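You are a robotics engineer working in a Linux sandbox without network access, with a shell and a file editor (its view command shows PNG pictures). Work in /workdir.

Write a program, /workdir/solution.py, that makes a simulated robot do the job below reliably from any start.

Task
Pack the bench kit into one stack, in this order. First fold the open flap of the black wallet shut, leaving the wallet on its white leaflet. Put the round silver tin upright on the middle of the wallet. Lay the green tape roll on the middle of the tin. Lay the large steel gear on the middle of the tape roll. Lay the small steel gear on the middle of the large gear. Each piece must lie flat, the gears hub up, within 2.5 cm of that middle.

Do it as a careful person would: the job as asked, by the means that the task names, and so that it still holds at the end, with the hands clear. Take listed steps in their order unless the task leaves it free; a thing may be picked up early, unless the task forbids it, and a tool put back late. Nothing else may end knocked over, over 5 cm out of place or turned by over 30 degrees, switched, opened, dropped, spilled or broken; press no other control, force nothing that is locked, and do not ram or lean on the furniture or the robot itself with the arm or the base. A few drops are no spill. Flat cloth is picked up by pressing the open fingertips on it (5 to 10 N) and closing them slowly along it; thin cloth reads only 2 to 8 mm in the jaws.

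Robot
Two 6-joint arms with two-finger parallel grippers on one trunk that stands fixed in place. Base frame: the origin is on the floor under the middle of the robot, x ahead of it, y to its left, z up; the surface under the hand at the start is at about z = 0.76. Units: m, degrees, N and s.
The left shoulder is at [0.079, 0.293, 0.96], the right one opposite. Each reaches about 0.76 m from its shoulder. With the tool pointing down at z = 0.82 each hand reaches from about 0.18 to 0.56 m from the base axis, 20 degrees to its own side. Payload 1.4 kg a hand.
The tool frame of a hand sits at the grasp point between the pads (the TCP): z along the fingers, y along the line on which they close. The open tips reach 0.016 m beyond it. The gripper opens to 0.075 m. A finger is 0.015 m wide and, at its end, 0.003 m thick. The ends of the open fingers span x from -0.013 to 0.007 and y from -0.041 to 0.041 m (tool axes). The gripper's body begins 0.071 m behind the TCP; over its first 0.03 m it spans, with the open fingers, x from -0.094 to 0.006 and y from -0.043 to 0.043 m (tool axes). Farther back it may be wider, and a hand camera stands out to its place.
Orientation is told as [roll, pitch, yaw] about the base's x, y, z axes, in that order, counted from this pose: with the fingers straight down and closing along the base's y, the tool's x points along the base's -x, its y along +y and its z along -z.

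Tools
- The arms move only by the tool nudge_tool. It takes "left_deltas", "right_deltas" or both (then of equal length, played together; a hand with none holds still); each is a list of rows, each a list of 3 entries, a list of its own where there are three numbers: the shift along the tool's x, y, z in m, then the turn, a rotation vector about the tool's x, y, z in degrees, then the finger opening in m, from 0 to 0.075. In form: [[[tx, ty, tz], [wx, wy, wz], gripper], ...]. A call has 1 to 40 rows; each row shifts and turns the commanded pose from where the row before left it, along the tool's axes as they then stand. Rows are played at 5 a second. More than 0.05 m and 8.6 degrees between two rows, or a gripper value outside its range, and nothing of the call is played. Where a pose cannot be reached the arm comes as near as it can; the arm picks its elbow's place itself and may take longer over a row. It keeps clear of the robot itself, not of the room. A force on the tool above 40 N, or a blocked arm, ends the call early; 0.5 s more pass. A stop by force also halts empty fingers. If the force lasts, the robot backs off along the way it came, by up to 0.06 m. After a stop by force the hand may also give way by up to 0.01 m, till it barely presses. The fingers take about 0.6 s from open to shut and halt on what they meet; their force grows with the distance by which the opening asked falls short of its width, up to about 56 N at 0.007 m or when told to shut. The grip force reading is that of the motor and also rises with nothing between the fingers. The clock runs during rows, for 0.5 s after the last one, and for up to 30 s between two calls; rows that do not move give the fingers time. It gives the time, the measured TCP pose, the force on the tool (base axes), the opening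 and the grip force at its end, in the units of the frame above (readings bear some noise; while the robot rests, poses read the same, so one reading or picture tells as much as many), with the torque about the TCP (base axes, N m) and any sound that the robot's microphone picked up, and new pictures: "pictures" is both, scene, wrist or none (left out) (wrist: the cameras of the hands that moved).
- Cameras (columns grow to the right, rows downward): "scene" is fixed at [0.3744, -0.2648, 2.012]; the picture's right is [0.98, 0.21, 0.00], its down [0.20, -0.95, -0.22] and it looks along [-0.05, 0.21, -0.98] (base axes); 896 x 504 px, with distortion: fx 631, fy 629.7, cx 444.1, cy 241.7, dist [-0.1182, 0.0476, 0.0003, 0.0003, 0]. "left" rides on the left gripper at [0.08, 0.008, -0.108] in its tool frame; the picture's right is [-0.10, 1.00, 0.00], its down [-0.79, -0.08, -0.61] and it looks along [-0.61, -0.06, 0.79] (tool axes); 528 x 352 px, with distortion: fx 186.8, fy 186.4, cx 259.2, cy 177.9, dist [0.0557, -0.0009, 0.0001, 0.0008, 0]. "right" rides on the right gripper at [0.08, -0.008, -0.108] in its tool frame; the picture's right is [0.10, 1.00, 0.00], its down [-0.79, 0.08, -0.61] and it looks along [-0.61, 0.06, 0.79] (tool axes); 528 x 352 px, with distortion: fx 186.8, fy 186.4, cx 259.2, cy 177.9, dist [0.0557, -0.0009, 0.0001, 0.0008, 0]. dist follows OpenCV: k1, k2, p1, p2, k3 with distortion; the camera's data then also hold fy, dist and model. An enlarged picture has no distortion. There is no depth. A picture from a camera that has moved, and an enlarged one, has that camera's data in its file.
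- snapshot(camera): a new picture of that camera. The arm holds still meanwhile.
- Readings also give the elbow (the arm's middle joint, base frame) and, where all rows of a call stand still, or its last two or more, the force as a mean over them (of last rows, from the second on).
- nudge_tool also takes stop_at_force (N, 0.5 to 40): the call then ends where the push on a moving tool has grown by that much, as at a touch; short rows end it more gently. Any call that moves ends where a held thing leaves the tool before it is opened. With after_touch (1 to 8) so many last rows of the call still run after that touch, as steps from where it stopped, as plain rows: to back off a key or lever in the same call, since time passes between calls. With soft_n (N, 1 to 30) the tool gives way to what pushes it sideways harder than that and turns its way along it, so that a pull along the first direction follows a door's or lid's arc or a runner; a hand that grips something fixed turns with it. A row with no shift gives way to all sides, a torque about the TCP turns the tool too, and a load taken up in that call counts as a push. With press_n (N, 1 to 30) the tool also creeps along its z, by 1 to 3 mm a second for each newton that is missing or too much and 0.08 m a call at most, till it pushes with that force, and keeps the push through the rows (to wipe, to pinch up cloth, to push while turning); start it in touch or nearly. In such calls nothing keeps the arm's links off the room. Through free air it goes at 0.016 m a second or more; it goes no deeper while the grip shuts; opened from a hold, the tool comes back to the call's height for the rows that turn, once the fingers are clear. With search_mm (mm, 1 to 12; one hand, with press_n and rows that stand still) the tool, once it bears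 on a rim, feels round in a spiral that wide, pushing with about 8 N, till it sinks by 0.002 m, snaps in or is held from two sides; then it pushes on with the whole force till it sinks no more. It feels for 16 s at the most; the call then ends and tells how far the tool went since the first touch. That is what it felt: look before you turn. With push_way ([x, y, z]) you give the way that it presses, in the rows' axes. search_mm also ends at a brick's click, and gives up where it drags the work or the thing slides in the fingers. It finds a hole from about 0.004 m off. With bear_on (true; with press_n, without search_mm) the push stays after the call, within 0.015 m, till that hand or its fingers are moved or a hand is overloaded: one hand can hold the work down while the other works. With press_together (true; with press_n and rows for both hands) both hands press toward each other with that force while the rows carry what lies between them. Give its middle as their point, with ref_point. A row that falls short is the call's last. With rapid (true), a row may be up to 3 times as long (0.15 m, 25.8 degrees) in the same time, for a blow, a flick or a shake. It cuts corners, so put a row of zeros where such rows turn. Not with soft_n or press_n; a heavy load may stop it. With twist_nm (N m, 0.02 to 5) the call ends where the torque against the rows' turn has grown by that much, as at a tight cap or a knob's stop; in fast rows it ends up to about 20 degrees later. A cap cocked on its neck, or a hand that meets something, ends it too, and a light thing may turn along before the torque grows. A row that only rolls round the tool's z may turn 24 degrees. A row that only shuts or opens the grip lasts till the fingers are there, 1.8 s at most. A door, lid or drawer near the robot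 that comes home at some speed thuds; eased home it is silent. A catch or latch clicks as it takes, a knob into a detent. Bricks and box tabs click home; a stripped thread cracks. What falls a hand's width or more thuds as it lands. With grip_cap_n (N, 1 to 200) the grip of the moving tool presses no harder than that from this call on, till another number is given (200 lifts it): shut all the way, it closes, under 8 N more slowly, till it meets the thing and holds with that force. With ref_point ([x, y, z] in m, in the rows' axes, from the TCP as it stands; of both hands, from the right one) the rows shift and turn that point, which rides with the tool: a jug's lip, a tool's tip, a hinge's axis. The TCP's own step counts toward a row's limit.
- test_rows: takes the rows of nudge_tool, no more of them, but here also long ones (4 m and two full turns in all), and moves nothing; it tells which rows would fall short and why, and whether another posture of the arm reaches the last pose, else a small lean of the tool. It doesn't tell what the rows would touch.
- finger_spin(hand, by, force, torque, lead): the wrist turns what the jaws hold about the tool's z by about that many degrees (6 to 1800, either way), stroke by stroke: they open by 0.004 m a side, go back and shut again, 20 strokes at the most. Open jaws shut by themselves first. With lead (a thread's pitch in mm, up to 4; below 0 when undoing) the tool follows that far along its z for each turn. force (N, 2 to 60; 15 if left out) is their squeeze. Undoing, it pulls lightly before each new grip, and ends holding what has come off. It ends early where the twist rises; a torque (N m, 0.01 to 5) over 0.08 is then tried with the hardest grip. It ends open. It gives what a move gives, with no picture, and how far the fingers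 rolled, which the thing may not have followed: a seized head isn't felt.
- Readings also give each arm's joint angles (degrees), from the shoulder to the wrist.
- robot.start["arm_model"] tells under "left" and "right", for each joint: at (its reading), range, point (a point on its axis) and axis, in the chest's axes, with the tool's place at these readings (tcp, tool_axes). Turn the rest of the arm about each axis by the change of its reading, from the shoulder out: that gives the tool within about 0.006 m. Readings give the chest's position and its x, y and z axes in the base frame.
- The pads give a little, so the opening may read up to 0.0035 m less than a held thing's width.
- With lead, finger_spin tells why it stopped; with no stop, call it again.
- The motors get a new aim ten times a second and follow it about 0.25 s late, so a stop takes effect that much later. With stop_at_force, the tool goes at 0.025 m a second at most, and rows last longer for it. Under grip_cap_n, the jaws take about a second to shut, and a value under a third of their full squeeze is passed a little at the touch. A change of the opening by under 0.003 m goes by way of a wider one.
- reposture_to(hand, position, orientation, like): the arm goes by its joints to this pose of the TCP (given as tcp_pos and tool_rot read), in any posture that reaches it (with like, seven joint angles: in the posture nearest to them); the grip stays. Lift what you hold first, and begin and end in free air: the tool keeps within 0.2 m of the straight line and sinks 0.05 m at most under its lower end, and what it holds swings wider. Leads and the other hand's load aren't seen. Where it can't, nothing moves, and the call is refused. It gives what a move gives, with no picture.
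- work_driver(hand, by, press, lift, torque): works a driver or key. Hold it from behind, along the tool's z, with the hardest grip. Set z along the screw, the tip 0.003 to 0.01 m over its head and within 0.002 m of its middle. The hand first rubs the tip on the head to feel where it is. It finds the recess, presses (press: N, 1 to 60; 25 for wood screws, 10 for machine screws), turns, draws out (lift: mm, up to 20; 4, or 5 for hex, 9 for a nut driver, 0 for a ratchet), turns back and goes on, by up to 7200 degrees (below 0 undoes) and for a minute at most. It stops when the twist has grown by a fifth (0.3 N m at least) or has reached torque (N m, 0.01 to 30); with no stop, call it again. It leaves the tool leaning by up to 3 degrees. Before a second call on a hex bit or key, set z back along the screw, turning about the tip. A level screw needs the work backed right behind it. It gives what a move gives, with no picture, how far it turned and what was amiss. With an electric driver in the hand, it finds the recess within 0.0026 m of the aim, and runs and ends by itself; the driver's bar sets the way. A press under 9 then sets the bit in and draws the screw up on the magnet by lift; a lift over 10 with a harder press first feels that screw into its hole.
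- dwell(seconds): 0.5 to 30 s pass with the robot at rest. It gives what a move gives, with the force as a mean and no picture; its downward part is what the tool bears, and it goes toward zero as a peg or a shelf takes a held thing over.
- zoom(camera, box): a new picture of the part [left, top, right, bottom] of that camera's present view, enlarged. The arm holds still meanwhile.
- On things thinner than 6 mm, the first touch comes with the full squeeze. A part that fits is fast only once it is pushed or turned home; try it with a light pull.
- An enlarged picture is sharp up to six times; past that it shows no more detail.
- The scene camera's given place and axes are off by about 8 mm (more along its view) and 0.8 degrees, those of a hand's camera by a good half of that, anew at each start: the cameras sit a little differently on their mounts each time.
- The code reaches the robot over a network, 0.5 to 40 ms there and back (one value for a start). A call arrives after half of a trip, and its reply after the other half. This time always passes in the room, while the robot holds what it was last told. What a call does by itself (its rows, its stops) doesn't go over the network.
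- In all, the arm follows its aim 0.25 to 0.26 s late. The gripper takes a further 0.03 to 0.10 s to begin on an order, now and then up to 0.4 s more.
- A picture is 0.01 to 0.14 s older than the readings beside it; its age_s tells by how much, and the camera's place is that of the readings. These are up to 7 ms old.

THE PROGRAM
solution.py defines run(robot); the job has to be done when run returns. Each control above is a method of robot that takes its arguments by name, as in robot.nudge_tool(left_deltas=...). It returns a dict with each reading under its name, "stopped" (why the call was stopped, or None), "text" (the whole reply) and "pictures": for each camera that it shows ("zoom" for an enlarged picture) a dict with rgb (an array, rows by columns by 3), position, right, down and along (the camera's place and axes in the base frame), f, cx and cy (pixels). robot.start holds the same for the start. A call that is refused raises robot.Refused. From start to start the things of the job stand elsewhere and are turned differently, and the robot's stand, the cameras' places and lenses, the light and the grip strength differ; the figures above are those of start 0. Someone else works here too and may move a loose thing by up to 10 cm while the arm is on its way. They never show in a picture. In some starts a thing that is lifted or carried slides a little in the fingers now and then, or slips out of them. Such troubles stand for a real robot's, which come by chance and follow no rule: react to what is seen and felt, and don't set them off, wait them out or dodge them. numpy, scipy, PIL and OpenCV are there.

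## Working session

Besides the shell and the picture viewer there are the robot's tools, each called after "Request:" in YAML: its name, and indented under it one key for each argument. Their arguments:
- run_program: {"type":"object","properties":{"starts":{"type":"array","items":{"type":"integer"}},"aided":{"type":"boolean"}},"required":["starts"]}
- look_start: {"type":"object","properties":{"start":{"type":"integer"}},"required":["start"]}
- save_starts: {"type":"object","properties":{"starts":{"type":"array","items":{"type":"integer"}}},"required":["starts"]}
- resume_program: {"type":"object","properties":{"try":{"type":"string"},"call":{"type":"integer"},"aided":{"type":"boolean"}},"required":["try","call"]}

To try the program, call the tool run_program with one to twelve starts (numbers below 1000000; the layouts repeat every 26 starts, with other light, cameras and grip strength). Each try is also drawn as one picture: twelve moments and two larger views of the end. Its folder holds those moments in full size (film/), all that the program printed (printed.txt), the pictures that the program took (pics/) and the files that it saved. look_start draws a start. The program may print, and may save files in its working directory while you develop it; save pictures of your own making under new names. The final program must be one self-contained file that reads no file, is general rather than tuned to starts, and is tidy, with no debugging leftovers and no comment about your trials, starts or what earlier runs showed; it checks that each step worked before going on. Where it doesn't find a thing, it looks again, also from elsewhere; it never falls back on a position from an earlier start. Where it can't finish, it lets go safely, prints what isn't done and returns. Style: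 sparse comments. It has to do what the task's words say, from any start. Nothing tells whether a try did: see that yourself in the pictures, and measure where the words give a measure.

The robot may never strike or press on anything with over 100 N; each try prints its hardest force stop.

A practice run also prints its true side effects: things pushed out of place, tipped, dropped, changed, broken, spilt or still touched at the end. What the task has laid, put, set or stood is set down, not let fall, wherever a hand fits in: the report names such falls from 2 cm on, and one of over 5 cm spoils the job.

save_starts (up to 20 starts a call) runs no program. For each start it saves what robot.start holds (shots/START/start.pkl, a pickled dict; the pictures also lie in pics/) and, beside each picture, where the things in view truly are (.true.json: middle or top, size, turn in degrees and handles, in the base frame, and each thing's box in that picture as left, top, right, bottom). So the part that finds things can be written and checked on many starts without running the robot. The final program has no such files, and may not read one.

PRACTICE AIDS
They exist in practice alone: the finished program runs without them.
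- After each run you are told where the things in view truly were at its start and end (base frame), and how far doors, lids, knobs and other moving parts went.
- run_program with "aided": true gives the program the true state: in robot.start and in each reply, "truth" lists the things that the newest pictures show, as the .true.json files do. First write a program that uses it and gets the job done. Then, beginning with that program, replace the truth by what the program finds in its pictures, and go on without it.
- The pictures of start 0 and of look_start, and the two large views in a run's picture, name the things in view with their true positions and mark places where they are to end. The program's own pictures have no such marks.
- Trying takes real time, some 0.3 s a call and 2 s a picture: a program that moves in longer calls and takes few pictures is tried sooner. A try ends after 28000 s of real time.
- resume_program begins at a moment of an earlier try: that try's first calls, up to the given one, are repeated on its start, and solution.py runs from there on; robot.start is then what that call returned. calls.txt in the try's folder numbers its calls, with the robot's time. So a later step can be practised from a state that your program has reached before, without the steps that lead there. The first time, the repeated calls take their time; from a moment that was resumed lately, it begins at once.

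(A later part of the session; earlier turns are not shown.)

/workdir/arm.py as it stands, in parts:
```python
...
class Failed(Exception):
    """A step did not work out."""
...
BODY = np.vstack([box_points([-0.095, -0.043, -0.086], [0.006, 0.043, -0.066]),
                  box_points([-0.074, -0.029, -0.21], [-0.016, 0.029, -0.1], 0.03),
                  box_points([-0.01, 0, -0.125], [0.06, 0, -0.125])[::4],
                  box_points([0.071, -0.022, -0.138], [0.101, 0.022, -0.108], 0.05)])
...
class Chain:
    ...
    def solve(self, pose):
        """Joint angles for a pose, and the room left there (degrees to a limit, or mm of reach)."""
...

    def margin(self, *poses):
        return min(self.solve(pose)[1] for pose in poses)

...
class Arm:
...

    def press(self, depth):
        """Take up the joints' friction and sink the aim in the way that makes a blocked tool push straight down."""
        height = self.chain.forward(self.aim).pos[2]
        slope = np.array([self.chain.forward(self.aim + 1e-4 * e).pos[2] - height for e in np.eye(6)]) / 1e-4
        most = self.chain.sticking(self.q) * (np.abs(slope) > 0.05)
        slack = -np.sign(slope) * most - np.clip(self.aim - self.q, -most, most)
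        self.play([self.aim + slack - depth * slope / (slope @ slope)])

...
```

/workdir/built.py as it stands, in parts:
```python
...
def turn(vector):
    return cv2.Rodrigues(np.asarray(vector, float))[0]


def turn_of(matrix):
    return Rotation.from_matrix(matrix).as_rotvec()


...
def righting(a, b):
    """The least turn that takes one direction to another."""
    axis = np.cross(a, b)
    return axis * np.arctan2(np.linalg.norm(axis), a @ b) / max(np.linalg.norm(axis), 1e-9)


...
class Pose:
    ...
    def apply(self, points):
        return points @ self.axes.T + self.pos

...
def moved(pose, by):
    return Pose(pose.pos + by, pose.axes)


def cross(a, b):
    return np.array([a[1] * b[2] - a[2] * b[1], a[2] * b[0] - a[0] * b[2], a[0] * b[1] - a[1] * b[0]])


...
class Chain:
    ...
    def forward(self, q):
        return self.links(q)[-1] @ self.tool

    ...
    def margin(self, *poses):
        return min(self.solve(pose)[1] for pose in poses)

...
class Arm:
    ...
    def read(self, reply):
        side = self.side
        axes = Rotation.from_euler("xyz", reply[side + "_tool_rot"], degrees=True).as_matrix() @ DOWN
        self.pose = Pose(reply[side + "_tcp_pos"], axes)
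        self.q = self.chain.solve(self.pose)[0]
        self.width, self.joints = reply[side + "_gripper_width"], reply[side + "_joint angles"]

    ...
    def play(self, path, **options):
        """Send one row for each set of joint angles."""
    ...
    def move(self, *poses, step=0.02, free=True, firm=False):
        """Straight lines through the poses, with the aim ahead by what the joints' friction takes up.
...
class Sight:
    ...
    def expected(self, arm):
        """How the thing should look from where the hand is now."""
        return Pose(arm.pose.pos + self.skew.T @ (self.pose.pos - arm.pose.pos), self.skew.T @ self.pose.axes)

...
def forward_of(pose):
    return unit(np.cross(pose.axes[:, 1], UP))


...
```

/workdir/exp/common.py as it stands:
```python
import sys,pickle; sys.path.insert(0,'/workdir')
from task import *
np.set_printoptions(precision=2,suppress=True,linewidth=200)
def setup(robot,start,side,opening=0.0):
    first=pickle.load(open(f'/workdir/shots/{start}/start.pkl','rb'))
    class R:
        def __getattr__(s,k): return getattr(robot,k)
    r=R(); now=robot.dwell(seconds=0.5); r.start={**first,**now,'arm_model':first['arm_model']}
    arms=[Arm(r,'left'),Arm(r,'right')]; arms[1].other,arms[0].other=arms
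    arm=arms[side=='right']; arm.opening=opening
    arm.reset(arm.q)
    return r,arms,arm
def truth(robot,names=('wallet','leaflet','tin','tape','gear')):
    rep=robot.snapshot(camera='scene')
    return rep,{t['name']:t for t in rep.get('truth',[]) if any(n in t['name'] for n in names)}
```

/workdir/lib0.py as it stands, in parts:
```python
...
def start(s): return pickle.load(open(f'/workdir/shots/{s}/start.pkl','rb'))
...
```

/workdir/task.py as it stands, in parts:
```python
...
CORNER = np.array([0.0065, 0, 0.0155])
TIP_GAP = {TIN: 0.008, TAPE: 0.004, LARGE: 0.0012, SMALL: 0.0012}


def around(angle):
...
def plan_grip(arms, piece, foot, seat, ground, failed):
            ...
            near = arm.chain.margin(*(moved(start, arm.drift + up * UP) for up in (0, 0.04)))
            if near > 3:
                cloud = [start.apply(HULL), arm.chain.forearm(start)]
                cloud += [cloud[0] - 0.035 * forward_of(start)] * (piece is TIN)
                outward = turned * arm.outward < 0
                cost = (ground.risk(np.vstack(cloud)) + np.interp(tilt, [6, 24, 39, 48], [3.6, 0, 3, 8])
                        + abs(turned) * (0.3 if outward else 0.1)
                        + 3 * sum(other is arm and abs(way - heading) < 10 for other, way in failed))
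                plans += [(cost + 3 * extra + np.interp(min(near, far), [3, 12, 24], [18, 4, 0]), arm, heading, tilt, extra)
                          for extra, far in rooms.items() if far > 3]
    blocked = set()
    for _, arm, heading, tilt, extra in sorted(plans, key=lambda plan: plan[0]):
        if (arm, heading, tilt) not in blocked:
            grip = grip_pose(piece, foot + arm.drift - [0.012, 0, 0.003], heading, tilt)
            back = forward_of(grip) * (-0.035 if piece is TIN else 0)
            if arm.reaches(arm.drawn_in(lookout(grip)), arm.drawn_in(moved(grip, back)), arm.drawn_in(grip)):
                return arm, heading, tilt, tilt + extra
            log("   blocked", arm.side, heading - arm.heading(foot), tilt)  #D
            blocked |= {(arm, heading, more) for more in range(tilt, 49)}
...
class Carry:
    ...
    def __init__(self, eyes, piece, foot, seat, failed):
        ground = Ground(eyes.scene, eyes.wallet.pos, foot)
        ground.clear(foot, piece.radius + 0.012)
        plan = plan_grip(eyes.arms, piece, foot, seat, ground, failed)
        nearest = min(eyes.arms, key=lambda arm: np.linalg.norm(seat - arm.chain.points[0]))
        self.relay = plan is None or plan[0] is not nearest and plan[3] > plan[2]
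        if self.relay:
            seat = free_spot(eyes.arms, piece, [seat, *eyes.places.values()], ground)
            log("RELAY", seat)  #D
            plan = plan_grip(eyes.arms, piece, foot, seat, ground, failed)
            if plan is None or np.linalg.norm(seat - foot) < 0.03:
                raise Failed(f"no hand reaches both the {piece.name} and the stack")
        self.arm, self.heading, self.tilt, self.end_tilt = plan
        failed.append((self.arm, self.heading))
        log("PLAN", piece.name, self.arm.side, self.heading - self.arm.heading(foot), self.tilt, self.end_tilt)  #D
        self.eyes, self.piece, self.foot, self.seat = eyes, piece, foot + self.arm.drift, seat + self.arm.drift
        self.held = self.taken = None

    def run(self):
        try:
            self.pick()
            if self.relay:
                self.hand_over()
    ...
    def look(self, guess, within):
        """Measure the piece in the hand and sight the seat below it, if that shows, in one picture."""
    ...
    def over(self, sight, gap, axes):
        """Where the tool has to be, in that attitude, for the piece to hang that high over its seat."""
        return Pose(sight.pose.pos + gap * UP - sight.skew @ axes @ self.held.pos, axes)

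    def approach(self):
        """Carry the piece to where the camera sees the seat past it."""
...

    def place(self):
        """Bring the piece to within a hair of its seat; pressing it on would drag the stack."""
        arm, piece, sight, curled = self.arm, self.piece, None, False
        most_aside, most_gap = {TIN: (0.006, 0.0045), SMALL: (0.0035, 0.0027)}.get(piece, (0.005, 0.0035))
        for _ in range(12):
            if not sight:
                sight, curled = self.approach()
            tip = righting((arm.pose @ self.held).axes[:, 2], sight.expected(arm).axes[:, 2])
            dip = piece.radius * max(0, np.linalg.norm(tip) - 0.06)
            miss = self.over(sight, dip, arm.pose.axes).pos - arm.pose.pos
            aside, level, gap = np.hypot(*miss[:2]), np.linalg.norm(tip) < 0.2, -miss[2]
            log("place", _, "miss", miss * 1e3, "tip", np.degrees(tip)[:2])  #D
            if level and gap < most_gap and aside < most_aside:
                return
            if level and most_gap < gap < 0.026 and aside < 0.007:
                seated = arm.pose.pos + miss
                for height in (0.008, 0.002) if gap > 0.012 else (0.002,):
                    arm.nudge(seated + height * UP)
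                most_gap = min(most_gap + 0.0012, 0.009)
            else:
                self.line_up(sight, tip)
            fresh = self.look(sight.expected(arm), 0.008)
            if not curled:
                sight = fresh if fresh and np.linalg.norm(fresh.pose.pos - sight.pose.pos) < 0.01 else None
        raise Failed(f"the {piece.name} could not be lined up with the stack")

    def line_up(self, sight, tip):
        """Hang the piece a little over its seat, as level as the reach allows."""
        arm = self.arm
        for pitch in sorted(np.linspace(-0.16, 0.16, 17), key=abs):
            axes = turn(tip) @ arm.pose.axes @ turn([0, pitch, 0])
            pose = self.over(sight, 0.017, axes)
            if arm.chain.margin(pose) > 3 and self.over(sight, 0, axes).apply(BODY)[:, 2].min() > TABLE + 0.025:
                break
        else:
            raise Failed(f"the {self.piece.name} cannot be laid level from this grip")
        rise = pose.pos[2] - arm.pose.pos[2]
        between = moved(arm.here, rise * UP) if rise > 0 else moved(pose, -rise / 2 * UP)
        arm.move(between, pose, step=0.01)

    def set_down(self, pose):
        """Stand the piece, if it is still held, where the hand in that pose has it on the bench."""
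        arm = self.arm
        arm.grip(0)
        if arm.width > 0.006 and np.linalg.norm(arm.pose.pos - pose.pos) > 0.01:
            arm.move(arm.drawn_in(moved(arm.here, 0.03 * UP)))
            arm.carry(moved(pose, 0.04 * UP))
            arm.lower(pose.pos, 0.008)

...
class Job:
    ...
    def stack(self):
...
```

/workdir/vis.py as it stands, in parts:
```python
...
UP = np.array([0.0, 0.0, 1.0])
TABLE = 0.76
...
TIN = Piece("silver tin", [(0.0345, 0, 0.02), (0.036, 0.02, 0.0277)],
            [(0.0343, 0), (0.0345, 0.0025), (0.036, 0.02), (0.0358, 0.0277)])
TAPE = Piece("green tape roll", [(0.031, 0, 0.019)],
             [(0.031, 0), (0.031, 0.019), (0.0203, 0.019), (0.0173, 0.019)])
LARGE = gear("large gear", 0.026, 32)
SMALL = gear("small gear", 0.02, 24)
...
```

```bash
cd /workdir && cat > t_slide2.py <<'EOF'
import glob,re,sys,numpy as np
np.set_printoptions(suppress=True, linewidth=200,precision=0)
R=[]
for pat in sys.argv[1:]:
  for d in sorted(glob.glob(pat)):
    try: L=open(d+'/log.txt').read().splitlines()
    except: continue
    last=None;n=0;cur=None;prev=None;plan=None
    for i,l in enumerate(L):
        if l.startswith('PLAN'): plan=l.split()[1]; n=0
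        if l.startswith('place'): n+=1
        m=re.match(r'scene wallet (\S+) \[(.*)\] yaw (\S+) angle (\S+)',l)
        if m and float(m[4])<1:
            y=np.radians(float(m[3]));A=np.array([[np.cos(y),-np.sin(y)],[np.sin(y),np.cos(y)]])
            p=np.array(m[2].split(),float)[:2]
            k=re.match(r'stacked\? (\S+) .* (\S+) \[(.*)\]',L[i+1]) if i+1<len(L) else None
            off=np.array(k[3].split(),float)[:2] if k and k[1]==plan and float(k[2])>0.5 else None
            mid=p+A@[0.053,0]
            if last is not None and n and off is not None and plan in('large','small') and prev is not None:
                s=(mid-last)*1e3
                R.append((d[5:8]+' '+d.split('start')[1],plan,n,A.T@s,A.T@prev,A.T@off,A.T@[1,0]))
            last=mid
            if off is not None: prev=off
for r in sorted(R,key=lambda r:-abs(r[3][1]))[:22]: print(r[0],r[1],r[2],'slide',r[3],'before',r[4],'after',r[5],'outward',np.round(r[6]*10))
S=np.array([r[3] for r in R]);B=np.array([r[4] for r in R]);O=np.array([r[6] for r in R])
Sc=np.clip(S,-6,6)
np.set_printoptions(precision=2)
print(len(R),'mean before',B.mean(0),'sd',B.std(0))
for k in (0,1): print(k,'corr offset',np.corrcoef(Sc[:,k],B[:,k])[0,1],'corr outward',np.corrcoef(Sc[:,k],O[:,k])[0,1], 'off vs outward',np.corrcoef(B[:,k],O[:,k])[0,1])
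EOF
grep -n "MIDDLE =" *.py | head -2; python3 t_slide2.py 'runs/03[3-8]*' 'runs/045*'
```

```text
built.py:453:MIDDLE = np.array([-0.055, 0, THICK])
wal.py:5:MIDDLE = np.array([-0.055, 0, THICK])
045 157 small 7 slide [ -8. -60.] before [3. 8.] after [4. 9.] outward [ 3. 10.]
036 110 large 4 slide [-2. 15.] before [-2. -5.] after [  0. -10.] outward [  2. -10.]
036 110 small 3 slide [-1.  9.] before [ -0. -10.] after [  1. -11.] outward [  2. -10.]
038 146 small 3 slide [-1. -9.] before [-3.  6.] after [-3.  7.] outward [3. 9.]
045 154 large 5 slide [2. 7.] before [-11.  -4.] after [-11.  -6.] outward [-9. -5.]
045 158 small 3 slide [-1.  7.] before [-4. -2.] after [-3. -2.] outward [6. 8.]
036 128 large 3 slide [3. 6.] before [-10.  -2.] after [-12.  -5.] outward [-8. -6.]
036 124 large 3 slide [-0. -3.] before [-4.  3.] after [-3.  4.] outward [9. 4.]
038 147 large 3 slide [ 1. -3.] before [-1. -0.] after [-4. -1.] outward [10. -0.]
036 114 large 12 slide [ 4. -3.] before [ 2. -1.] after [ 3. -1.] outward [-9.  3.]
038 146 large 3 slide [ 1. -3.] before [-2.  4.] after [-3.  7.] outward [4. 9.]
038 149 small 3 slide [-5. -2.] before [3. 4.] after [4. 7.] outward [10. -3.]
036 108 large 3 slide [1. 2.] before [-3. -2.] after [-7. -2.] outward [-9. -4.]
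045 159 small 5 slide [ 0. -2.] before [-17.   3.] after [-12.   3.] outward [-0. 10.]
038 152 small 3 slide [0. 2.] before [-5. -1.] after [-4. -1.] outward [ 1. 10.]
045 156 small 3 slide [1. 2.] before [-3. -4.] after [-5. -2.] outward [  0. -10.]
038 150 large 3 slide [ 0. -2.] before [-5. -0.] after [-6. -0.] outward [9. 4.]
045 155 large 3 slide [ 0. -2.] before [-9.  4.] after [-11.   2.] outward [-4.  9.]
036 107 small 3 slide [0. 2.] before [ 3. -9.] after [  5. -10.] outward [ 2. 10.]
045 162 small 3 slide [1. 2.] before [-4. -4.] after [-5. -4.] outward [ 3. -9.]
036 129 large 6 slide [-1. -2.] before [-7.  5.] after [-5.  4.] outward [-3. 10.]
038 148 large 3 slide [ 1. -2.] before [-8.  3.] after [-9.  5.] outward [-1. 10.]
62 mean before [-4.35 -0.25] sd [4.87 3.85]
0 corr offset -0.2272380803362782 corr outward -0.31380211018964577 off vs outward 0.1255075000388042
1 corr offset -0.6042120013335454 corr outward -0.34293958149738774 off vs outward 0.3757206305829931
```

```bash
cd /workdir && cat > t_pl2.py <<'EOF'
import glob,re,sys,numpy as np
np.set_printoptions(suppress=True, linewidth=200, precision=1)
rows=[];res=[]
for pat in sys.argv[1:]:
  for d in sorted(glob.glob(pat)):
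    try: L=open(d+'/log.txt').read().splitlines()
    except: continue
    end=None
    for i,l in enumerate(L):
        m=re.match(r'scene wallet (\S+) \[(.*)\] yaw (\S+) angle (\S+)',l)
        if m:
            y=np.radians(float(m[3])); mid=np.array(m[2].split(),float)[:2]-0.055*np.array([np.cos(y),np.sin(y)])
            if end is not None:
                k=re.match(r'stacked\? (\S+) .* (\S+) \[(.*)\]',L[i+1])
                if k and k[1]==name and float(k[2])>0.5:
                    k2=re.match(r'\s+on .* \[(.*)\]',L[i+2])
                    off=np.array((k2[1] if k2 else k[3]).split(),float)
                    if not k2: off[:2]+=4*np.array([np.cos(y),np.sin(y)])
                    res.append((name,end,A.T@off))
                end=None
        if l.startswith('PLAN'):
            name=l.split()[1]; sh=np.array([0.079,0.293 if ' left ' in l else -0.293]); u=(mid-sh)/np.linalg.norm(mid-sh); A=np.array([[u[0],-u[1],0],[u[1],u[0],0],[0,0,1]])
        m=re.match(r'place (\d+) miss \[(.*?)\]',l)
        if not m: continue
        miss=A.T@np.array(m[2].split(),float)
        mv=[];j=i+1
        while j<len(L) and L[j].startswith('         '):
            k=re.match(r'\s+(move|nudge) \[(.*?)\] \[(.*?)\] (c?) lag.*room (\S+)',L[j])
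            if k: mv.append((k[1],A.T@np.array(k[2].split(),float),k[4],float(k[5])))
            j+=1
        if not mv or mv[0][2]=='c': end=-miss; continue
        if mv[0][0]=='move': rows.append(('line',name,d,mv[0][1],mv[0][3]))
        else:
            for k,x in enumerate(mv): 
                if x[0]=='nudge': rows.append(('n8' if k==0 and len(mv)>1 and mv[1][0]=='nudge' else 'n2' if k else 'n1',name,d,x[1],x[3]))
for kind in ('line','n8','n2','n1'):
    for lo,hi in ((-9,15),(15,30),(30,99)):
        E=np.array([r[3] for r in rows if r[0]==kind and lo<=r[4]<hi])
        if len(E): print(kind,lo,hi,len(E),'mean (out,left,z)',E.mean(0),'sd',E.std(0))
for n in ('silver','green','large','small'):
    E=np.array([r[1] for r in res if r[0]==n]);O=np.array([r[2] for r in res if r[0]==n])
    print(n,len(E),'at release',E.mean(0),E.std(0),'result',O.mean(0)[:2],O.std(0)[:2],'diff sd',(O-E).std(0)[:2])
EOF
python3 t_pl2.py 'runs/03[68]*' 'runs/045*'; sed -n 1,60p wal.py
```

```text
line -9 15 34 mean (out,left,z) [-1.1  0.3 -1.9] sd [ 3.5  1.  11.7]
line 15 30 53 mean (out,left,z) [-2.6 -0.  -4.7] sd [1.6 1.1 2.9]
line 30 99 99 mean (out,left,z) [-1.8 -0.1 -2.7] sd [1.3 1.1 2.3]
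n8 -9 15 10 mean (out,left,z) [0.9 0.4 0.4] sd [2.  0.8 6.6]
n8 15 30 34 mean (out,left,z) [ 1.  -0.  -2.8] sd [3.  1.  3.3]
n8 30 99 61 mean (out,left,z) [ 0.7 -0.  -2.7] sd [3.  0.7 3. ]
n2 -9 15 11 mean (out,left,z) [2.6 0.2 4. ] sd [2.  0.7 4.7]
n2 15 30 40 mean (out,left,z) [ 0.6 -0.3  0.4] sd [1.6 0.8 2.2]
n2 30 99 54 mean (out,left,z) [ 1.  -0.2  0.7] sd [2.  0.9 2. ]
n1 -9 15 18 mean (out,left,z) [1.8 0.  0.1] sd [2.8 0.9 4.7]
n1 15 30 31 mean (out,left,z) [ 3.1 -0.2  0.1] sd [2.  1.1 1.9]
n1 30 99 19 mean (out,left,z) [ 2.2 -0.1 -0.3] sd [2.5 0.9 1.5]
silver 34 at release [ 1.7 -0.1  2.7] [2.5 1.1 1.9] result [-1.2 -0.5] [4.7 2.8] diff sd [3.5 2.7]
green 34 at release [0.8 0.3 1.6] [2.1 1.2 1.5] result [1.4 0.6] [2.6 1.7] diff sd [1.5 1.6]
large 31 at release [ 0.4 -0.3  1.4] [2.  1.1 0.9] result [ 0.5 -0.3] [2.2 1.4] diff sd [0.9 0.6]
small 31 at release [-0.3 -0.   0.8] [1.4 1.  0.7] result [-1.  0.] [1.4 1.2] diff sd [0.6 0.3]
from vis import *

LENGTH, HALF_WIDTH, THICK = 0.108, 0.044, 0.0095
PIVOT = 0.011
MIDDLE = np.array([-0.055, 0, THICK])


def flap_frame(angle):
    """The flap's frame in the hinge's: x from the hinge to the free edge, z out of the outer face."""
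    return Pose([0, 0, 0], turn([0, np.radians(angle), 0]) @ np.diag([-1, -1, 1]))


def slab_rim(corner=0.01):
    a = np.linspace(0, np.pi / 2, 5)
    arc = np.c_[LENGTH - corner + corner * np.sin(a), HALF_WIDTH - corner + corner * np.cos(a), 0 * a]
    half = np.vstack([[0.014, HALF_WIDTH, 0], arc])
    return polyline(np.vstack([half, half[::-1] * [1, -1, 1]]), 0.0015)


def through_slab(points, eye, slack):
    ray = np.where(np.abs(eye - points) < 1e-9, 1e-9, eye - points)
    low, high = np.array([0, -HALF_WIDTH, 0]), np.array([LENGTH, HALF_WIDTH, THICK])
    t0, t1 = (low - slack - points) / ray, (high + slack - points) / ray
    return np.minimum(np.maximum(t0, t1).min(1), 1) > np.maximum(np.minimum(t0, t1).max(1), 0)


class Wallet:
    """The wallet's silhouette in the frame of its hinge, where x points away from the base."""
    rim = slab_rim()
    face = np.array([[r, y, THICK / 2] for r in np.linspace(0.028, 0.098, 10) for y in np.linspace(-0.035, 0.035, 10)])

    def __init__(self, angle):
        self.angle = angle
        self.bend(0)

    def bend(self, by):
        self.angle = float(np.clip(self.angle + by, 0, 175))
        self.slabs = [Pose([0, 0, -THICK], flap_frame(0).axes), flap_frame(self.angle)]

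    @staticmethod
    def swings(points):
        return (points[:, 2] > 0) | (points[:, 0] > 0.005)

    def outline(self, eye):
        parts = []
        for slab, other, slack in ((*self.slabs, 0.0005), (*self.slabs[::-1], -0.0007)):
            local = slab.local(eye)
            facing = (np.cross(UP, self.rim[:, 3:]) * (local - self.rim[:, :3])).sum(1) > 0
            upper = facing != (local[2] > THICK / 2)
            points = slab.apply(self.rim[:, :3] + np.where(upper, THICK - 0.001, 0.001)[:, None] * UP)
            ways = self.rim[:, 3:] @ slab.axes.T * np.sign(local[2] - THICK / 2)
            apart = ~through_slab(other.local(points + 10 * (points - eye)), other.local(eye), slack)
            shown = np.cumsum(np.linalg.norm(np.cross(ways, unit(points - eye)), axis=1))
            parts.append(np.hstack([points, ways])[apart & (np.diff(np.floor(shown), prepend=0) > 0)])
        return np.vstack(parts)


def brightness(view, uv):
    return np.log(sample(view.rgb, uv).mean(-1) + 8)
```

```bash
cd /workdir
cat > exp/e2.py <<'EOF'
from common import *
def run(robot):
    seated0=np.array(robot.start['left_tcp_pos'])+np.array([35.4,-19.2,-38.6])*1e-3
    r,arms,arm=setup(robot,157,'left')
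    top0=arm.here; axes0=arm.pose.axes; fw=forward_of(arm.pose)
    A=np.c_[fw,np.cross(UP,fw),UP]
    for inward,tilt,reps in ((0.016,0,3),(0.03,0,3),(0.06,-6,2),(0.2,-24,2)):
      for k in range(reps):
        axes=turn(np.radians(-tilt)*np.cross(UP,fw))@axes0 if tilt else axes0
        seat=Pose(seated0+0.02*UP-inward*fw,axes)
        arm.move(moved(seat,0.05*UP-0.025*fw))
        pose=moved(seat,0.017*UP)
        arm.move(moved(pose,0.016*UP),pose,step=0.01)
        ref=arm.pose.pos; out=[]
        for i in range(16):
            gap=arm.pose.pos[2]-seat.pos[2]
            if gap<0.0035: break
            slope=(arm.chain.forward(arm.q+[0,1e-4,0,0,0,0]).pos-arm.chain.forward(arm.q).pos)/1e-4
            d=-min(gap-0.002,0.004)/slope[2]
            arm.play([arm.aim+[0,d*j/2,0,0,0,0] for j in (1,2)])
            out.append('%.1f(%.1f)'%((arm.pose.pos[2]-seat.pos[2])*1e3,np.degrees(arm.aim-arm.q)[1]))
        z=arm.pose.pos[2]; arm.read(r.dwell(seconds=0.5))
        moved_by=arm.pose.pos-ref
        print('room %.0f'%arm.chain.margin(seat),'hover %.1f'%((ref[2]-seat.pos[2])*1e3),*out,'rest %.1f'%((arm.pose.pos[2]-z)*1e3),'xy off arc',(A.T@(moved_by-slope*moved_by[2]/slope[2]))[:2]*1e3,flush=True)
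EOF
echo e2 > exp/which
```

```text
(no output)
```

Request:
resume_program:
  try: "045_start157"
  call: 313
  aided: true

```text
start 157: the program ran to its end; ended at 611 s after 81 calls; force stops 0; side effects: greasy gear is still touched; picture: runs/049_start157/film.png
truly, at the start (base frame, m): wallet flap middle [0.674, -0.088, 0.791], turned to 150.3 degrees (shut 0.0, open 175.0); grease tin middle [0.53, 0.15, 0.773], turned -90.0 degrees; wallet middle [0.659, 0.015, 0.767], turned -82.0 degrees; insulating tape middle [0.453, -0.033, 0.769], turned 153.0 degrees; grease tin lid middle [0.53, 0.15, 0.784], turned -90.0 degrees; large spur gear middle [0.569, -0.21, 0.768], turned -129.0 degrees; small spur gear middle [0.451, 0.182, 0.768], turned 157.0 degrees; tester power key middle [0.664, -0.25, 0.814], slid to -0.0 (shut 0.0, open 0.002); tester run key middle [0.664, -0.281, 0.814], slid to -0.0 (shut 0.0, open 0.002); tester ohm key middle [0.664, -0.312, 0.814], slid to -0.0 (shut 0.0, open 0.002); tester speed dial middle [0.695, -0.26, 0.821], turned to 0.0 degrees (shut 0.0, open 120.0); measuring jug middle [0.49, -0.53, 0.858], turned -90.0 degrees; tester direction knob middle [0.695, -0.308, 0.821], turned to 0.0 degrees (shut 0.0, open 60.0); stepper tester middle [0.7, -0.23, 0.786], turned -90.0 degrees; parts leaflet middle [0.674, 0.02, 0.762], its own corners [[0.591, 0.092, 0.76], [0.591, 0.08, 0.761], [0.744, 0.091, 0.772], [0.747, 0.102, 0.76]], 52% lying open
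truly, at the end (base frame, m): wallet flap middle [0.66, 0.014, 0.775], turned to -0.0 degrees (shut 0.0, open 175.0); grease tin middle [0.664, 0.018, 0.792], turned -99.0 degrees; wallet middle [0.66, 0.014, 0.765], turned -75.0 degrees; insulating tape middle [0.668, 0.016, 0.817], turned 168.0 degrees; grease tin lid middle [0.664, 0.018, 0.803], turned -99.0 degrees; large spur gear middle [0.668, 0.015, 0.834], turned -61.0 degrees; small spur gear middle [0.48, 0.104, 0.872], turned -147.0 degrees; motor lead middle [0.667, 0.206, 0.766]; pinion middle [0.693, 0.171, 0.79], turned to -0.0 degrees (shut 0.0, open 360.0); brass-pinion round stepper motor middle [0.692, 0.172, 0.771], turned -146.0 degrees; parts leaflet middle [0.677, 0.009, 0.763], its own corners [[0.593, 0.062, 0.76], [0.585, 0.064, 0.761], [0.739, 0.093, 0.761], [0.747, 0.084, 0.76]], 45% lying open; five-way motor plug middle [0.662, 0.234, 0.764], turned -13.0 degrees; hollow-ended pulley middle [0.688, 0.249, 0.79], turned to 0.0 degrees (shut 0.0, open 360.0); ferrite-lead round stepper motor middle [0.69, 0.249, 0.77], turned -91.0 degrees; end-stop lever middle [0.739, 0.09, 0.777], turned to -0.0 degrees (shut 0.0, open 8.0); pinion middle [0.742, 0.159, 0.784], turned to -0.0 degrees (shut 0.0, open 360.0)
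truly, parts that move: wallet flap turns from 0 (shut) to 175 (open) degrees: 150.3 at the start, -0 to 150.3 on the way, -0 at the end; tester power key slides from 0 (shut) to 2 (open) mm: -0 at the start, -0 to -0 on the way, -0 at the end; tester run key slides from 0 (shut) to 2 (open) mm: -0 at the start, -0 to -0 on the way, -0 at the end; tester ohm key slides from 0 (shut) to 2 (open) mm: -0 at the start, -0 to -0 on the way, -0 at the end; tester speed dial turns from 0 (shut) to 120 (open) degrees: 0 at the start, 0 to 0 on the way, 0 at the end; tester direction knob turns from 0 (shut) to 60 (open) degrees: 0 at the start, 0 to 0 on the way, 0 at the end; end-stop lever turns from 0 (shut) to 8 (open) degrees: -0 at the start, -0 to -0 on the way, -0 at the end; pinion turns from 0 (shut) to 360 (open) degrees: -0 at the start, -0 to -0 on the way, -0 at the end
```

```bash
cd /workdir; cut -c1-230 $(ls -d runs/*_start157 | tail -1)/log.txt
```

```text
         move [-3.   1.4 -7.9] [ 1.  -0.5  2.1]  lag [ 0.23 -1.51 -0.4  -0.64] lead [ 0.2  -1.01 -0.34  0.2 ] room 28
         move [-3.5  1.2 -8.4] [ 2.3 -0.9  4.2]  lag [ 0.13  0.62 -0.18 -0.94] lead [ 0.2   1.06  0.34 -0.2 ] room 19
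room 21 hover 8.6 1.2(0.3) rest 0.1 xy off arc [-0.1  -0.21]
         move [-0.5  1.4 -2.2] [ 2.4 -1.4  5. ]  lag [-0.13 -1.42  0.47 -1.32] lead [-0.2  -1.01  0.34 -0.2 ] room 28
         move [-2.  -1.9 -9.6] [ 3.1 -0.7  7.1]  lag [ 0.01 -0.35  0.96 -1.51] lead [ 0.2   1.06  0.34 -0.2 ] room 19
room 21 hover 7.4 2.8(-0.1) rest 0.1 xy off arc [-0.44 -0.12]
         move [-0.5  1.2 -1.1] [ 3.3 -1.1  7.5]  lag [-0.23 -1.24 -0.25 -0.78] lead [-0.2  -1.01  0.34 -0.2 ] room 28
         move [-0.5 -1.7 -1.9] [ 3.4 -0.5  8. ]  lag [ 0.01  0.01  1.24 -1.74] lead [ 0.2   1.06  0.34 -0.2 ] room 19
room 21 hover 15.1 7.1(0.3) 5.2(0.7) -0.2(0.2) rest 0.0 xy off arc [-0.71 -0.4 ]
         move [ 0.9  1.1 -0.8] [ 3.1 -0.9  8. ]  lag [-0.18 -1.55  0.17 -0.87] lead [-0.2  -0.98  0.34 -0.2 ] room 38
         rest [ 0.3  0.6 -0.8]
         move [-2.  -0.5 -4.3] [ 3.8 -0.8  8. ]  lag [ 0.05  0.43 -0.25 -0.8 ] lead [ 0.2   1.03  0.34 -0.2 ] room 28
room 31 hover 12.7 7.7(0.1) 7.2(0.4) 3.2(0.6) rest -0.2 xy off arc [ 0.34 -0.25]
         move [2.2 1.1 1.2] [ 3.1 -1.2  7.6]  lag [-0.16 -1.62  0.69 -1.21] lead [-0.2  -0.98  0.34 -0.2 ] room 38
         move [-1.  -1.  -3.6] [ 3.5 -0.8  8. ]  lag [ 0.09  0.22  0.32 -1.07] lead [ 0.2   1.03  0.34 -0.2 ] room 28
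room 31 hover 13.4 6.4(0.3) 5.6(0.5) -1.6(-0.0) rest 0.1 xy off arc [-0.41 -0.14]
         move [ 0.6  1.  -1.1] [ 3.3 -1.2  8. ]  lag [-0.18 -1.46 -0.06 -0.73] lead [-0.2  -0.98  0.34 -0.2 ] room 38
         move [-2.2 -1.3 -3.7] [ 4.  -0.7  8. ]  lag [ 0.02  0.46 -0.18 -0.91] lead [ 0.2   1.03  0.34 -0.2 ] room 28
room 31 hover 13.3 6.5(0.1) 5.8(0.5) -0.3(0.2) rest 0.0 xy off arc [0.33 0.07]
         rest [-1.1  0.6 -0.5]
         move [1.4 0.7 1. ] [ 3.5 -1.   7.7]  lag [-0.17 -1.39  0.11 -0.34] lead [-0.2  -0.96  0.34  0.2 ] room 40
         rest [-0.3  0.7 -0.9]
         move [ 0.8  0.2 -3.2] [ 3.3 -1.   8. ]  lag [ 0.17 -0.13  0.81 -1.24] lead [ 0.2   1.01  0.34 -0.2 ] room 31
room 35 hover 13.8 9.7(-0.1) 6.9(0.2) 4.1(0.2) 1.2(0.5) rest -0.1 xy off arc [-0.52 -0.23]
         move [ 0.3 -1.2  2. ] [ 3.1 -0.6  7.3]  lag [ 0.05 -1.47  0.49 -1.03] lead [ 0.2  -0.96  0.34 -0.2 ] room 40
         move [ 0.8  1.5 -4.4] [ 2.9 -1.2  8. ]  lag [-0.13 -0.24  0.87 -1.28] lead [-0.2   1.01  0.34 -0.2 ] room 31
room 35 hover 12.6 7.4(0.0) 5.1(0.1) 2.6(0.2) rest -0.7 xy off arc [-0.46  0.26]
         move [ 0.9 -2.2  5.2] [ 2.6 -0.4  6.2]  lag [ 0.03 -1.09  0.3  -0.05] lead [ 0.2  -0.78  0.34  0.2 ] room 46
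         move [1.2 2.2 2. ] [ 2.2 -1.2  5.5]  lag [-0.01  0.03  0.93 -1.3 ] lead [-0.2   0.83  0.34 -0.2 ] room 50
room 53 hover 19.0 12.5(-0.0) 9.5(0.2) 4.6(0.1) 0.8(-0.2) rest 0.1 xy off arc [ 0.23 -0.29]
         move [ 2.1 -2.2  3.2] [ 1.4 -0.4  4.4]  lag [ 0.15 -1.65  1.27 -0.66] lead [ 0.2  -0.78  0.34  0.2 ] room 46
         move [-0.1  2.2 -0.5] [ 1.5 -1.2  4.5]  lag [-0.02  0.12  0.61 -0.97] lead [-0.2   0.83  0.34 -0.2 ] room 50
room 53 hover 16.5 12.7(0.2) 8.1(0.2) 4.6(0.2) 1.5(0.2) rest -0.1 xy off arc [ 0.28 -0.03]
```

```bash
cd /workdir && mkdir -p old && for f in arm task eyes wal fold; do cp $f.py old/${f}_ctx12.py; done && python3 - <<'EOF'
import re
s=open('arm.py').read()
s=s.replace('''    def margin(self, *poses):
''','''    def slopes(self, q):
        """How the tool's place changes with each joint's angle."""
        return np.array([self.forward(q + 1e-4 * e).pos - self.forward(q).pos for e in np.eye(6)]) / 1e-4

    def margin(self, *poses):
''')
s=s.replace('''        height = self.chain.forward(self.aim).pos[2]
        slope = np.array([self.chain.forward(self.aim + 1e-4 * e).pos[2] - height for e in np.eye(6)]) / 1e-4
''','''        slope = self.chain.slopes(self.aim)[:, 2]
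''')
s=s.replace('''    def press(self, depth):
''','''    def ease(self, pos, above):
        """Come to just above a place by turning few joints, which then slip one way only and keep the line.

        Swivel and wrist bring the tool onto the shoulder's arc through the place; the shoulder alone then lowers it.
        """
        turned, corrections = [0, 1, 3], 0
        trace = []  #D
        for _ in range(24):
            miss, slopes = pos - self.pose.pos, self.chain.slopes(self.q)[turned]
            gap, turns = -miss[2], np.linalg.solve(slopes.T, miss)
            aside = turns * np.linalg.norm(slopes - np.outer(slopes[:, 2] / slopes[1, 2], slopes[1]), axis=1)
            trace.append("%.1f(%.1f %.1f)" % (gap * 1e3, aside[0] * 1e3, aside[2] * 1e3))  #D
            if gap < above:
                break
            step = np.zeros(6)
            if gap > 0.008 and np.abs(aside).max() > 0.0012 and corrections < 6:
                corrections += 1
                step[turned] = turns * (np.abs(aside) > 0.0012) * np.minimum(0.7, 0.002 / np.maximum(np.abs(aside), 1e-6))
            else:
                step[1] = -np.interp(gap, [0.009, 0.02], [0.002, 0.006]) / slopes[1, 2]
            self.play([self.aim + step / 2, self.aim + step])
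        self.axes = self.pose.axes
        print("         ease", *trace, "room %.0f" % self.chain.margin(self.pose))  #D

    def press(self, depth):
''')
open('arm.py','w').write(s)
EOF
cat > exp/e3.py <<'EOF'
from common import *
def run(robot):
    seated0=np.array(robot.start['left_tcp_pos'])+np.array([35.4,-19.2,-38.6])*1e-3
    r,arms,arm=setup(robot,157,'left')
    top0=arm.here; axes0=arm.pose.axes; fw=forward_of(arm.pose); left=np.cross(UP,fw)
    rng=np.random.default_rng(0)
    for inward,tilt,reps in ((0.006,0,2),(0.016,0,2),(0.03,0,2),(0.06,-6,1),(0.2,-24,2)):
      for k in range(reps):
        axes=turn(np.radians(-tilt)*left)@axes0 if tilt else axes0
        seat=Pose(seated0+0.02*UP-inward*fw,axes)
        arm.move(moved(seat,0.05*UP-0.025*fw))
        q=arm.chain.solve(seat)[0]
        pose=arm.chain.forward(q+[0,0.02/arm.chain.slopes(q)[1,2],0,0,0,0])
        arm.move(moved(pose,0.016*UP),pose,step=0.01)
        target=seat.pos+(fw*0.003*(-1)**k+left*rng.uniform(-0.002,0.002))
        arm.ease(target,0.005)
        z=arm.pose.pos[2]; arm.read(r.dwell(seconds=0.5))
        print('  rest %.1f'%((arm.pose.pos[2]-z)*1e3),'tip',np.degrees(turn_of(arm.pose.axes@axes.T))@np.c_[fw,left],flush=True)
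EOF
echo e3 > exp/which; (cd exp; python3 -c "import e3")
```

```text
(no output)
```

Request:
resume_program:
  try: "045_start157"
  call: 313
  aided: true

```text
start 157: the program ran to its end; ended at 627 s after 100 calls; force stops 0; side effects: greasy gear is still touched; picture: runs/050_start157/film.png
truly, at the start (base frame, m): wallet flap middle [0.674, -0.088, 0.791], turned to 150.3 degrees (shut 0.0, open 175.0); grease tin middle [0.53, 0.15, 0.773], turned -90.0 degrees; wallet middle [0.659, 0.015, 0.767], turned -82.0 degrees; insulating tape middle [0.453, -0.033, 0.769], turned 153.0 degrees; grease tin lid middle [0.53, 0.15, 0.784], turned -90.0 degrees; large spur gear middle [0.569, -0.21, 0.768], turned -129.0 degrees; small spur gear middle [0.451, 0.182, 0.768], turned 157.0 degrees; tester power key middle [0.664, -0.25, 0.814], slid to -0.0 (shut 0.0, open 0.002); tester run key middle [0.664, -0.281, 0.814], slid to -0.0 (shut 0.0, open 0.002); tester ohm key middle [0.664, -0.312, 0.814], slid to -0.0 (shut 0.0, open 0.002); tester speed dial middle [0.695, -0.26, 0.821], turned to 0.0 degrees (shut 0.0, open 120.0); measuring jug middle [0.49, -0.53, 0.858], turned -90.0 degrees; tester direction knob middle [0.695, -0.308, 0.821], turned to 0.0 degrees (shut 0.0, open 60.0); stepper tester middle [0.7, -0.23, 0.786], turned -90.0 degrees; parts leaflet middle [0.674, 0.02, 0.762], its own corners [[0.591, 0.092, 0.76], [0.591, 0.08, 0.761], [0.744, 0.091, 0.772], [0.747, 0.102, 0.76]], 52% lying open
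truly, at the end (base frame, m): wallet flap middle [0.66, 0.014, 0.775], turned to -0.0 degrees (shut 0.0, open 175.0); grease tin middle [0.664, 0.018, 0.792], turned -99.0 degrees; wallet middle [0.66, 0.014, 0.765], turned -75.0 degrees; insulating tape middle [0.668, 0.016, 0.817], turned 168.0 degrees; grease tin lid middle [0.664, 0.018, 0.803], turned -99.0 degrees; large spur gear middle [0.668, 0.015, 0.834], turned -61.0 degrees; small spur gear middle [0.479, 0.103, 0.874], turned -147.0 degrees; motor lead middle [0.667, 0.206, 0.766]; pinion middle [0.693, 0.171, 0.79], turned to -0.0 degrees (shut 0.0, open 360.0); brass-pinion round stepper motor middle [0.692, 0.172, 0.771], turned -146.0 degrees; parts leaflet middle [0.677, 0.009, 0.763], its own corners [[0.593, 0.062, 0.76], [0.585, 0.064, 0.761], [0.739, 0.093, 0.761], [0.747, 0.084, 0.76]], 45% lying open; five-way motor plug middle [0.662, 0.234, 0.764], turned -13.0 degrees; hollow-ended pulley middle [0.688, 0.249, 0.79], turned to 0.0 degrees (shut 0.0, open 360.0); ferrite-lead round stepper motor middle [0.69, 0.249, 0.77], turned -91.0 degrees; end-stop lever middle [0.739, 0.09, 0.777], turned to -0.0 degrees (shut 0.0, open 8.0); pinion middle [0.742, 0.159, 0.784], turned to -0.0 degrees (shut 0.0, open 360.0)
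truly, parts that move: wallet flap turns from 0 (shut) to 175 (open) degrees: 150.3 at the start, -0 to 150.3 on the way, -0 at the end; tester power key slides from 0 (shut) to 2 (open) mm: -0 at the start, -0 to -0 on the way, -0 at the end; tester run key slides from 0 (shut) to 2 (open) mm: -0 at the start, -0 to -0 on the way, -0 at the end; tester ohm key slides from 0 (shut) to 2 (open) mm: -0 at the start, -0 to -0 on the way, -0 at the end; tester speed dial turns from 0 (shut) to 120 (open) degrees: 0 at the start, 0 to 0 on the way, 0 at the end; tester direction knob turns from 0 (shut) to 60 (open) degrees: 0 at the start, 0 to 0 on the way, 0 at the end; end-stop lever turns from 0 (shut) to 8 (open) degrees: -0 at the start, -0 to -0 on the way, -0 at the end; pinion turns from 0 (shut) to 360 (open) degrees: -0 at the start, -0 to -0 on the way, -0 at the end
```

```bash
cd /workdir; grep -v "  move" $(ls -d runs/*_start157 | tail -1)/log.txt
```

```text
         rest [-0.1  0.2 -1.3]
         ease 8.1(-1.2 -5.3) 10.0(-0.9 -3.0) 10.0(-0.8 -2.5) 10.8(-0.3 -0.4) 10.6(-0.6 -0.2) 8.4(-0.9 0.4) 6.2(-1.0 -0.1) 3.4(-0.5 -0.2) room 15
  rest 0.1 tip [ 0.  -1.1]
         ease 14.3(-0.2 1.3) 9.4(0.1 0.6) 8.3(-0.5 -0.3) 7.3(0.1 0.3) 3.7(-0.0 0.5) room 13
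  rest 0.2 tip [-0.07  0.8 ]
         rest [-0.9 -0.3 -2.2]
         ease 13.4(0.4 -3.5) 13.5(-0.1 -1.2) 9.0(-0.4 -2.4) 11.6(-0.6 -1.1) 12.0(-0.3 -0.3) 7.0(-1.0 -0.6) 4.9(-1.0 0.0) room 19
  rest -0.6 tip [-0.  -0.2]
         ease 12.9(1.2 1.0) 11.5(0.6 0.8) 9.8(1.0 1.3) 7.1(1.1 1.4) 7.0(1.2 1.4) 2.4(1.2 1.0) room 19
  rest 0.0 tip [0.13 1.1 ]
         ease 16.1(-3.8 -2.9) 15.3(-2.9 -1.9) 15.1(-1.1 -0.3) 13.3(-0.9 -0.8) 10.7(-0.8 -0.4) 9.5(-1.4 -0.3) 9.5(-0.7 -0.2) 9.1(-0.7 -0.2) 2.3(-1.0 -0.8) room 28
  rest -0.2 tip [-0.13  0.3 ]
         ease 14.7(1.0 2.9) 10.6(0.4 0.8) 10.1(0.4 1.0) 7.1(0.9 0.3) 7.3(0.8 0.3) 2.8(0.1 0.3) room 28
  rest -0.1 tip [-0.   1.6]
         ease 18.3(1.8 -3.7) 18.1(1.1 -1.7) 19.2(1.1 0.2) 14.5(0.9 0.1) 11.5(1.3 -0.0) 11.3(1.0 -0.1) 9.7(1.5 -0.3) 7.8(0.6 -0.3) 4.6(0.2 -0.0) room 32
  rest -0.3 tip [ 0.14 -0.2 ]
         ease 21.9(-1.5 -2.2) 20.0(-1.1 -2.2) 19.3(-0.5 -0.4) 16.1(-0.4 0.9) 10.9(-0.1 0.9) 7.8(-0.3 0.2) 7.6(-0.4 0.7) 3.4(-0.1 -0.7) room 53
  rest -0.2 tip [-0.12 -0.2 ]
         ease 21.4(-0.9 2.2) 17.5(-0.5 -0.2) 13.1(-0.5 0.4) 8.8(-1.0 -0.0) 8.3(-0.9 0.2) 3.0(-0.4 -1.0) room 52
  rest 0.2 tip [-0.03  0.7 ]
```

```bash
cd /workdir && python3 - <<'EOF'
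s=open('arm.py').read()
s=s.replace('''            self.play([self.aim + step / 2, self.aim + step])
        self.axes = self.pose.axes
''','''            self.play([self.aim + step / 2, self.aim + step])
''')
open('arm.py','w').write(s)
s=open('task.py').read()
a=s.index('    def place(self):'); b=s.index('    def set_down(self, pose):')
s=s[:a]+'''    def place(self):
        """Bring the piece to within a hair of its seat; pressing it on would drag the stack."""
        arm, piece, sight, curled = self.arm, self.piece, None, False
        most_aside, most_gap = {TIN: 0.006, SMALL: 0.0035}.get(piece, 0.005), 0.0055
        for _ in range(12):
            if not sight:
                sight, curled = self.approach()
            tip = righting((arm.pose @ self.held).axes[:, 2], sight.expected(arm).axes[:, 2])
            dip = piece.radius * max(0, np.linalg.norm(tip) - (0.08 if piece is SMALL else 0.04))
            miss = self.over(sight, dip, arm.pose.axes).pos - arm.pose.pos
            aside, level, gap = np.hypot(*miss[:2]), np.linalg.norm(tip) < 0.24, -miss[2]
            log("place", _, "miss", miss * 1e3, "tip", np.degrees(tip)[:2])  #D
            if level and gap < most_gap and aside < most_aside:
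                return
            if level and gap < 0.034 and aside < (0.005 + 0.4 * gap if gap > 0.008 else most_aside):
                arm.ease(arm.pose.pos + miss, 0.0047)
                most_gap = min(most_gap + 0.0008, 0.009)
            else:
                self.line_up(sight, tip)
            fresh = self.look(sight.expected(arm), 0.008)
            if not curled:
                sight = fresh if fresh and np.linalg.norm(fresh.pose.pos - sight.pose.pos) < 0.01 else None
        raise Failed(f"the {piece.name} could not be lined up with the stack")

    def line_up(self, sight, tip):
        """Hang the piece a little over its seat, leaning only as much as keeps the arm from full stretch."""
        arm, choices = self.arm, []
        for pitch in np.linspace(-0.16, 0.16, 17):
            seated = self.over(sight, 0, turn(tip) @ arm.pose.axes @ turn([0, pitch, 0]))
            q, room = arm.chain.solve(seated)
            if room > 3 and seated.apply(BODY)[:, 2].min() > TABLE + 0.025:
                choices.append((np.interp(room, [3, 12, 22], [20, 7, 0]) + 400 * pitch ** 2, q))
        if not choices:
            raise Failed(f"the {self.piece.name} cannot be laid level from this grip")
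        q = min(choices, key=lambda choice: choice[0])[1]
        pose = arm.chain.forward(q + [0, 0.022 / arm.chain.slopes(q)[1, 2], 0, 0, 0, 0])
        rise = pose.pos[2] - arm.pose.pos[2]
        between = moved(arm.here, rise * UP) if rise > 0 else moved(pose, -rise / 2 * UP)
        arm.move(between, pose, step=0.01)

'''+s[b:]
s=s.replace('''        return Pose(sight.pose.pos + gap * UP - sight.skew @ axes @ self.held.pos, axes)''','''        return Pose(sight.pose.pos + self.trim + gap * UP - sight.skew @ axes @ self.held.pos, axes)''')
s=s.replace('''        self.held = self.taken = None
''','''        self.held = self.taken = None
        # An off-centre load makes the wallet creep over its leaflet, so the stack is trimmed toward its middle line.
        across = eyes.wallet.axes[:, 1]
        self.trim = across * np.clip((eyes.wallet.pos - seat) @ across, -TRIM[piece], TRIM[piece])
        log("trim", self.trim * 1e3)  #D
''')
s=s.replace('''TIP_GAP = {TIN: 0.008, TAPE: 0.004, LARGE: 0.0012, SMALL: 0.0012}
''','''TIP_GAP = {TIN: 0.008, TAPE: 0.004, LARGE: 0.0012, SMALL: 0.0012}
TRIM = {TIN: 0, TAPE: 0.006, LARGE: 0.0025, SMALL: 0}
''')
s=s.replace('''                plans += [(cost + 3 * extra + np.interp(min(near, far), [3, 12, 24], [18, 4, 0]), arm, heading, tilt, extra)
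                          for extra, far in rooms.items() if far > 3]
''','''                plans += [(cost + 3 * extra + np.interp(min(near, far), *CRAMPED), arm, heading, tilt, extra)
                          for extra, far in rooms.items() if far > 3]
''')
s=s.replace('''TRIM = {''','''CRAMPED = [3, 12, 24, 34], [22, 8, 2.5, 0]
TRIM = {''')
open('task.py','w').write(s)
EOF
cat t_grip.py; time python3 t_grip.py 2>&1 | tail -30
```

```text
from t_view import *
import task
from task import *
task.log=lambda *a:None
NAMES={TIN:'grease tin',TAPE:'insulating tape',LARGE:'large spur',SMALL:'small spur'}
Arm.reaches=lambda *a:True
rng=np.random.default_rng(0)
for n in [int(a) for a in sys.argv[1:]] or range(26):
    r=R();r.start=start(n);T=truth(n);arms=[Arm(r,'left'),Arm(r,'right')]
    y=np.radians(T['wallet']['yaw']);hinge=Pose(T['wallet flap']['pivot'],turn(y*UP))
    B=bench(n); v=parked(n)
    if not v or n==24: continue
    out=[]; h=0
    for p in PIECES:
        t=next(T[k] for k in T if k.startswith(NAMES[p][:10])); foot=np.r_[t['centre'][:2],TABLE]
        seat=hinge.apply(SEAT)+h*UP; h+=p.height
        feet=[foot]
        if p in (TAPE,LARGE):
            d=unit((B.pos-foot)*[1,1,0]); f=foot+0.1*d
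            if np.linalg.norm((f-B.pos)[:2])>0.12: pass
        for i,f in enumerate(feet):
            g=Ground(v,hinge.pos,f); g.clear(foot,p.radius+.012); g.clear(f,p.radius+.012)
            pl=plan_grip(arms,p,f,seat,g,[])
            if not pl:
                sp=free_spot(arms,p,[seat]+[np.r_[T[k]['centre'][:2],TABLE] for k in T if k.startswith(tuple(v[:10] for v in NAMES.values()))],g)
                out.append('RELAY%s%s'%(sp[:2],[bool(plan_grip(arms,p,a,b,g,[])) for a,b in((f,sp),(sp,seat))])); continue
            arm,heading,tilt,end=pl
            pose=grip_pose(p,f,heading,tilt); c=clearance(B,arm,[pose,arm.drawn_in(lookout(pose))])
            out.append('%s%s%+d/%d/%d%s'%('*'*i,arm.side[0],round(heading-arm.heading(f)),tilt,end,c if c.min()<50 else ''))
    print(n,*out,sep='  ')
0  r+0/36/36  r+0/30/30  r+0/39/39  r+0/30/30
1  l+15/48/48  l+15/48/50  r-15/48/54  l+0/48/50
2  l+15/27/27  r+0/27/27  r+0/27/27  r+0/30/30
3  l+15/48/48  r-45/42/42  r+0/48/48  r-15/42/42
4  l-15/30/30  r-15/24/24[ 40 138]  r-15/39/39  l+0/36/36
5  r+0/39/39  r+0/33/33  r+0/33/33  r+0/36/36
6  l+0/18/18  l+0/24/24[33 69]  l+0/24/24  l+30/12/12
7  l+0/45/45  r-15/39/39  r-60/42/42  r+0/42/42
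8  l+0/33/33  r+0/24/24  r-15/24/24  r-15/36/36
9  r+0/42/42  r+0/42/42  r+0/42/42  r-15/42/42
10  r+0/39/39  r+0/27/27  r+0/30/30  r-30/33/33
11  l+45/27/27  r+15/39/39  r+0/45/45[31 43]  r+0/39/39
12  l+45/24/24  r+0/24/24  r+0/45/45[34 36]  l+0/24/24
13  l+0/39/39  r-30/45/45  r+0/39/39[  0 109]  r-15/33/33
14  r+0/33/33  r-45/24/24  r-60/24/24  r-30/24/24
15  l+45/42/42  r+0/42/42  r+0/48/48  r+0/42/42
16  r+0/42/42  r+0/39/39  l+0/39/39  l+0/36/36
17  l+0/36/36  l+15/36/36  l+15/45/45  l+0/39/39
18  r+0/45/45  r+0/36/36  r-15/42/42  l-30/39/39
19  l+0/36/36  r+0/48/48  r+0/48/48  l+15/39/39
20  l+0/39/39  l+60/39/39  r+0/48/48[75 47]  l+0/42/42
21  r-30/36/36  r+15/36/36  r-15/36/36  r+0/39/39
22  r+0/36/36  r+0/24/24  l+0/33/33  r+0/24/24
real	0m26.806s
user	0m25.861s
sys	0m0.936s
```

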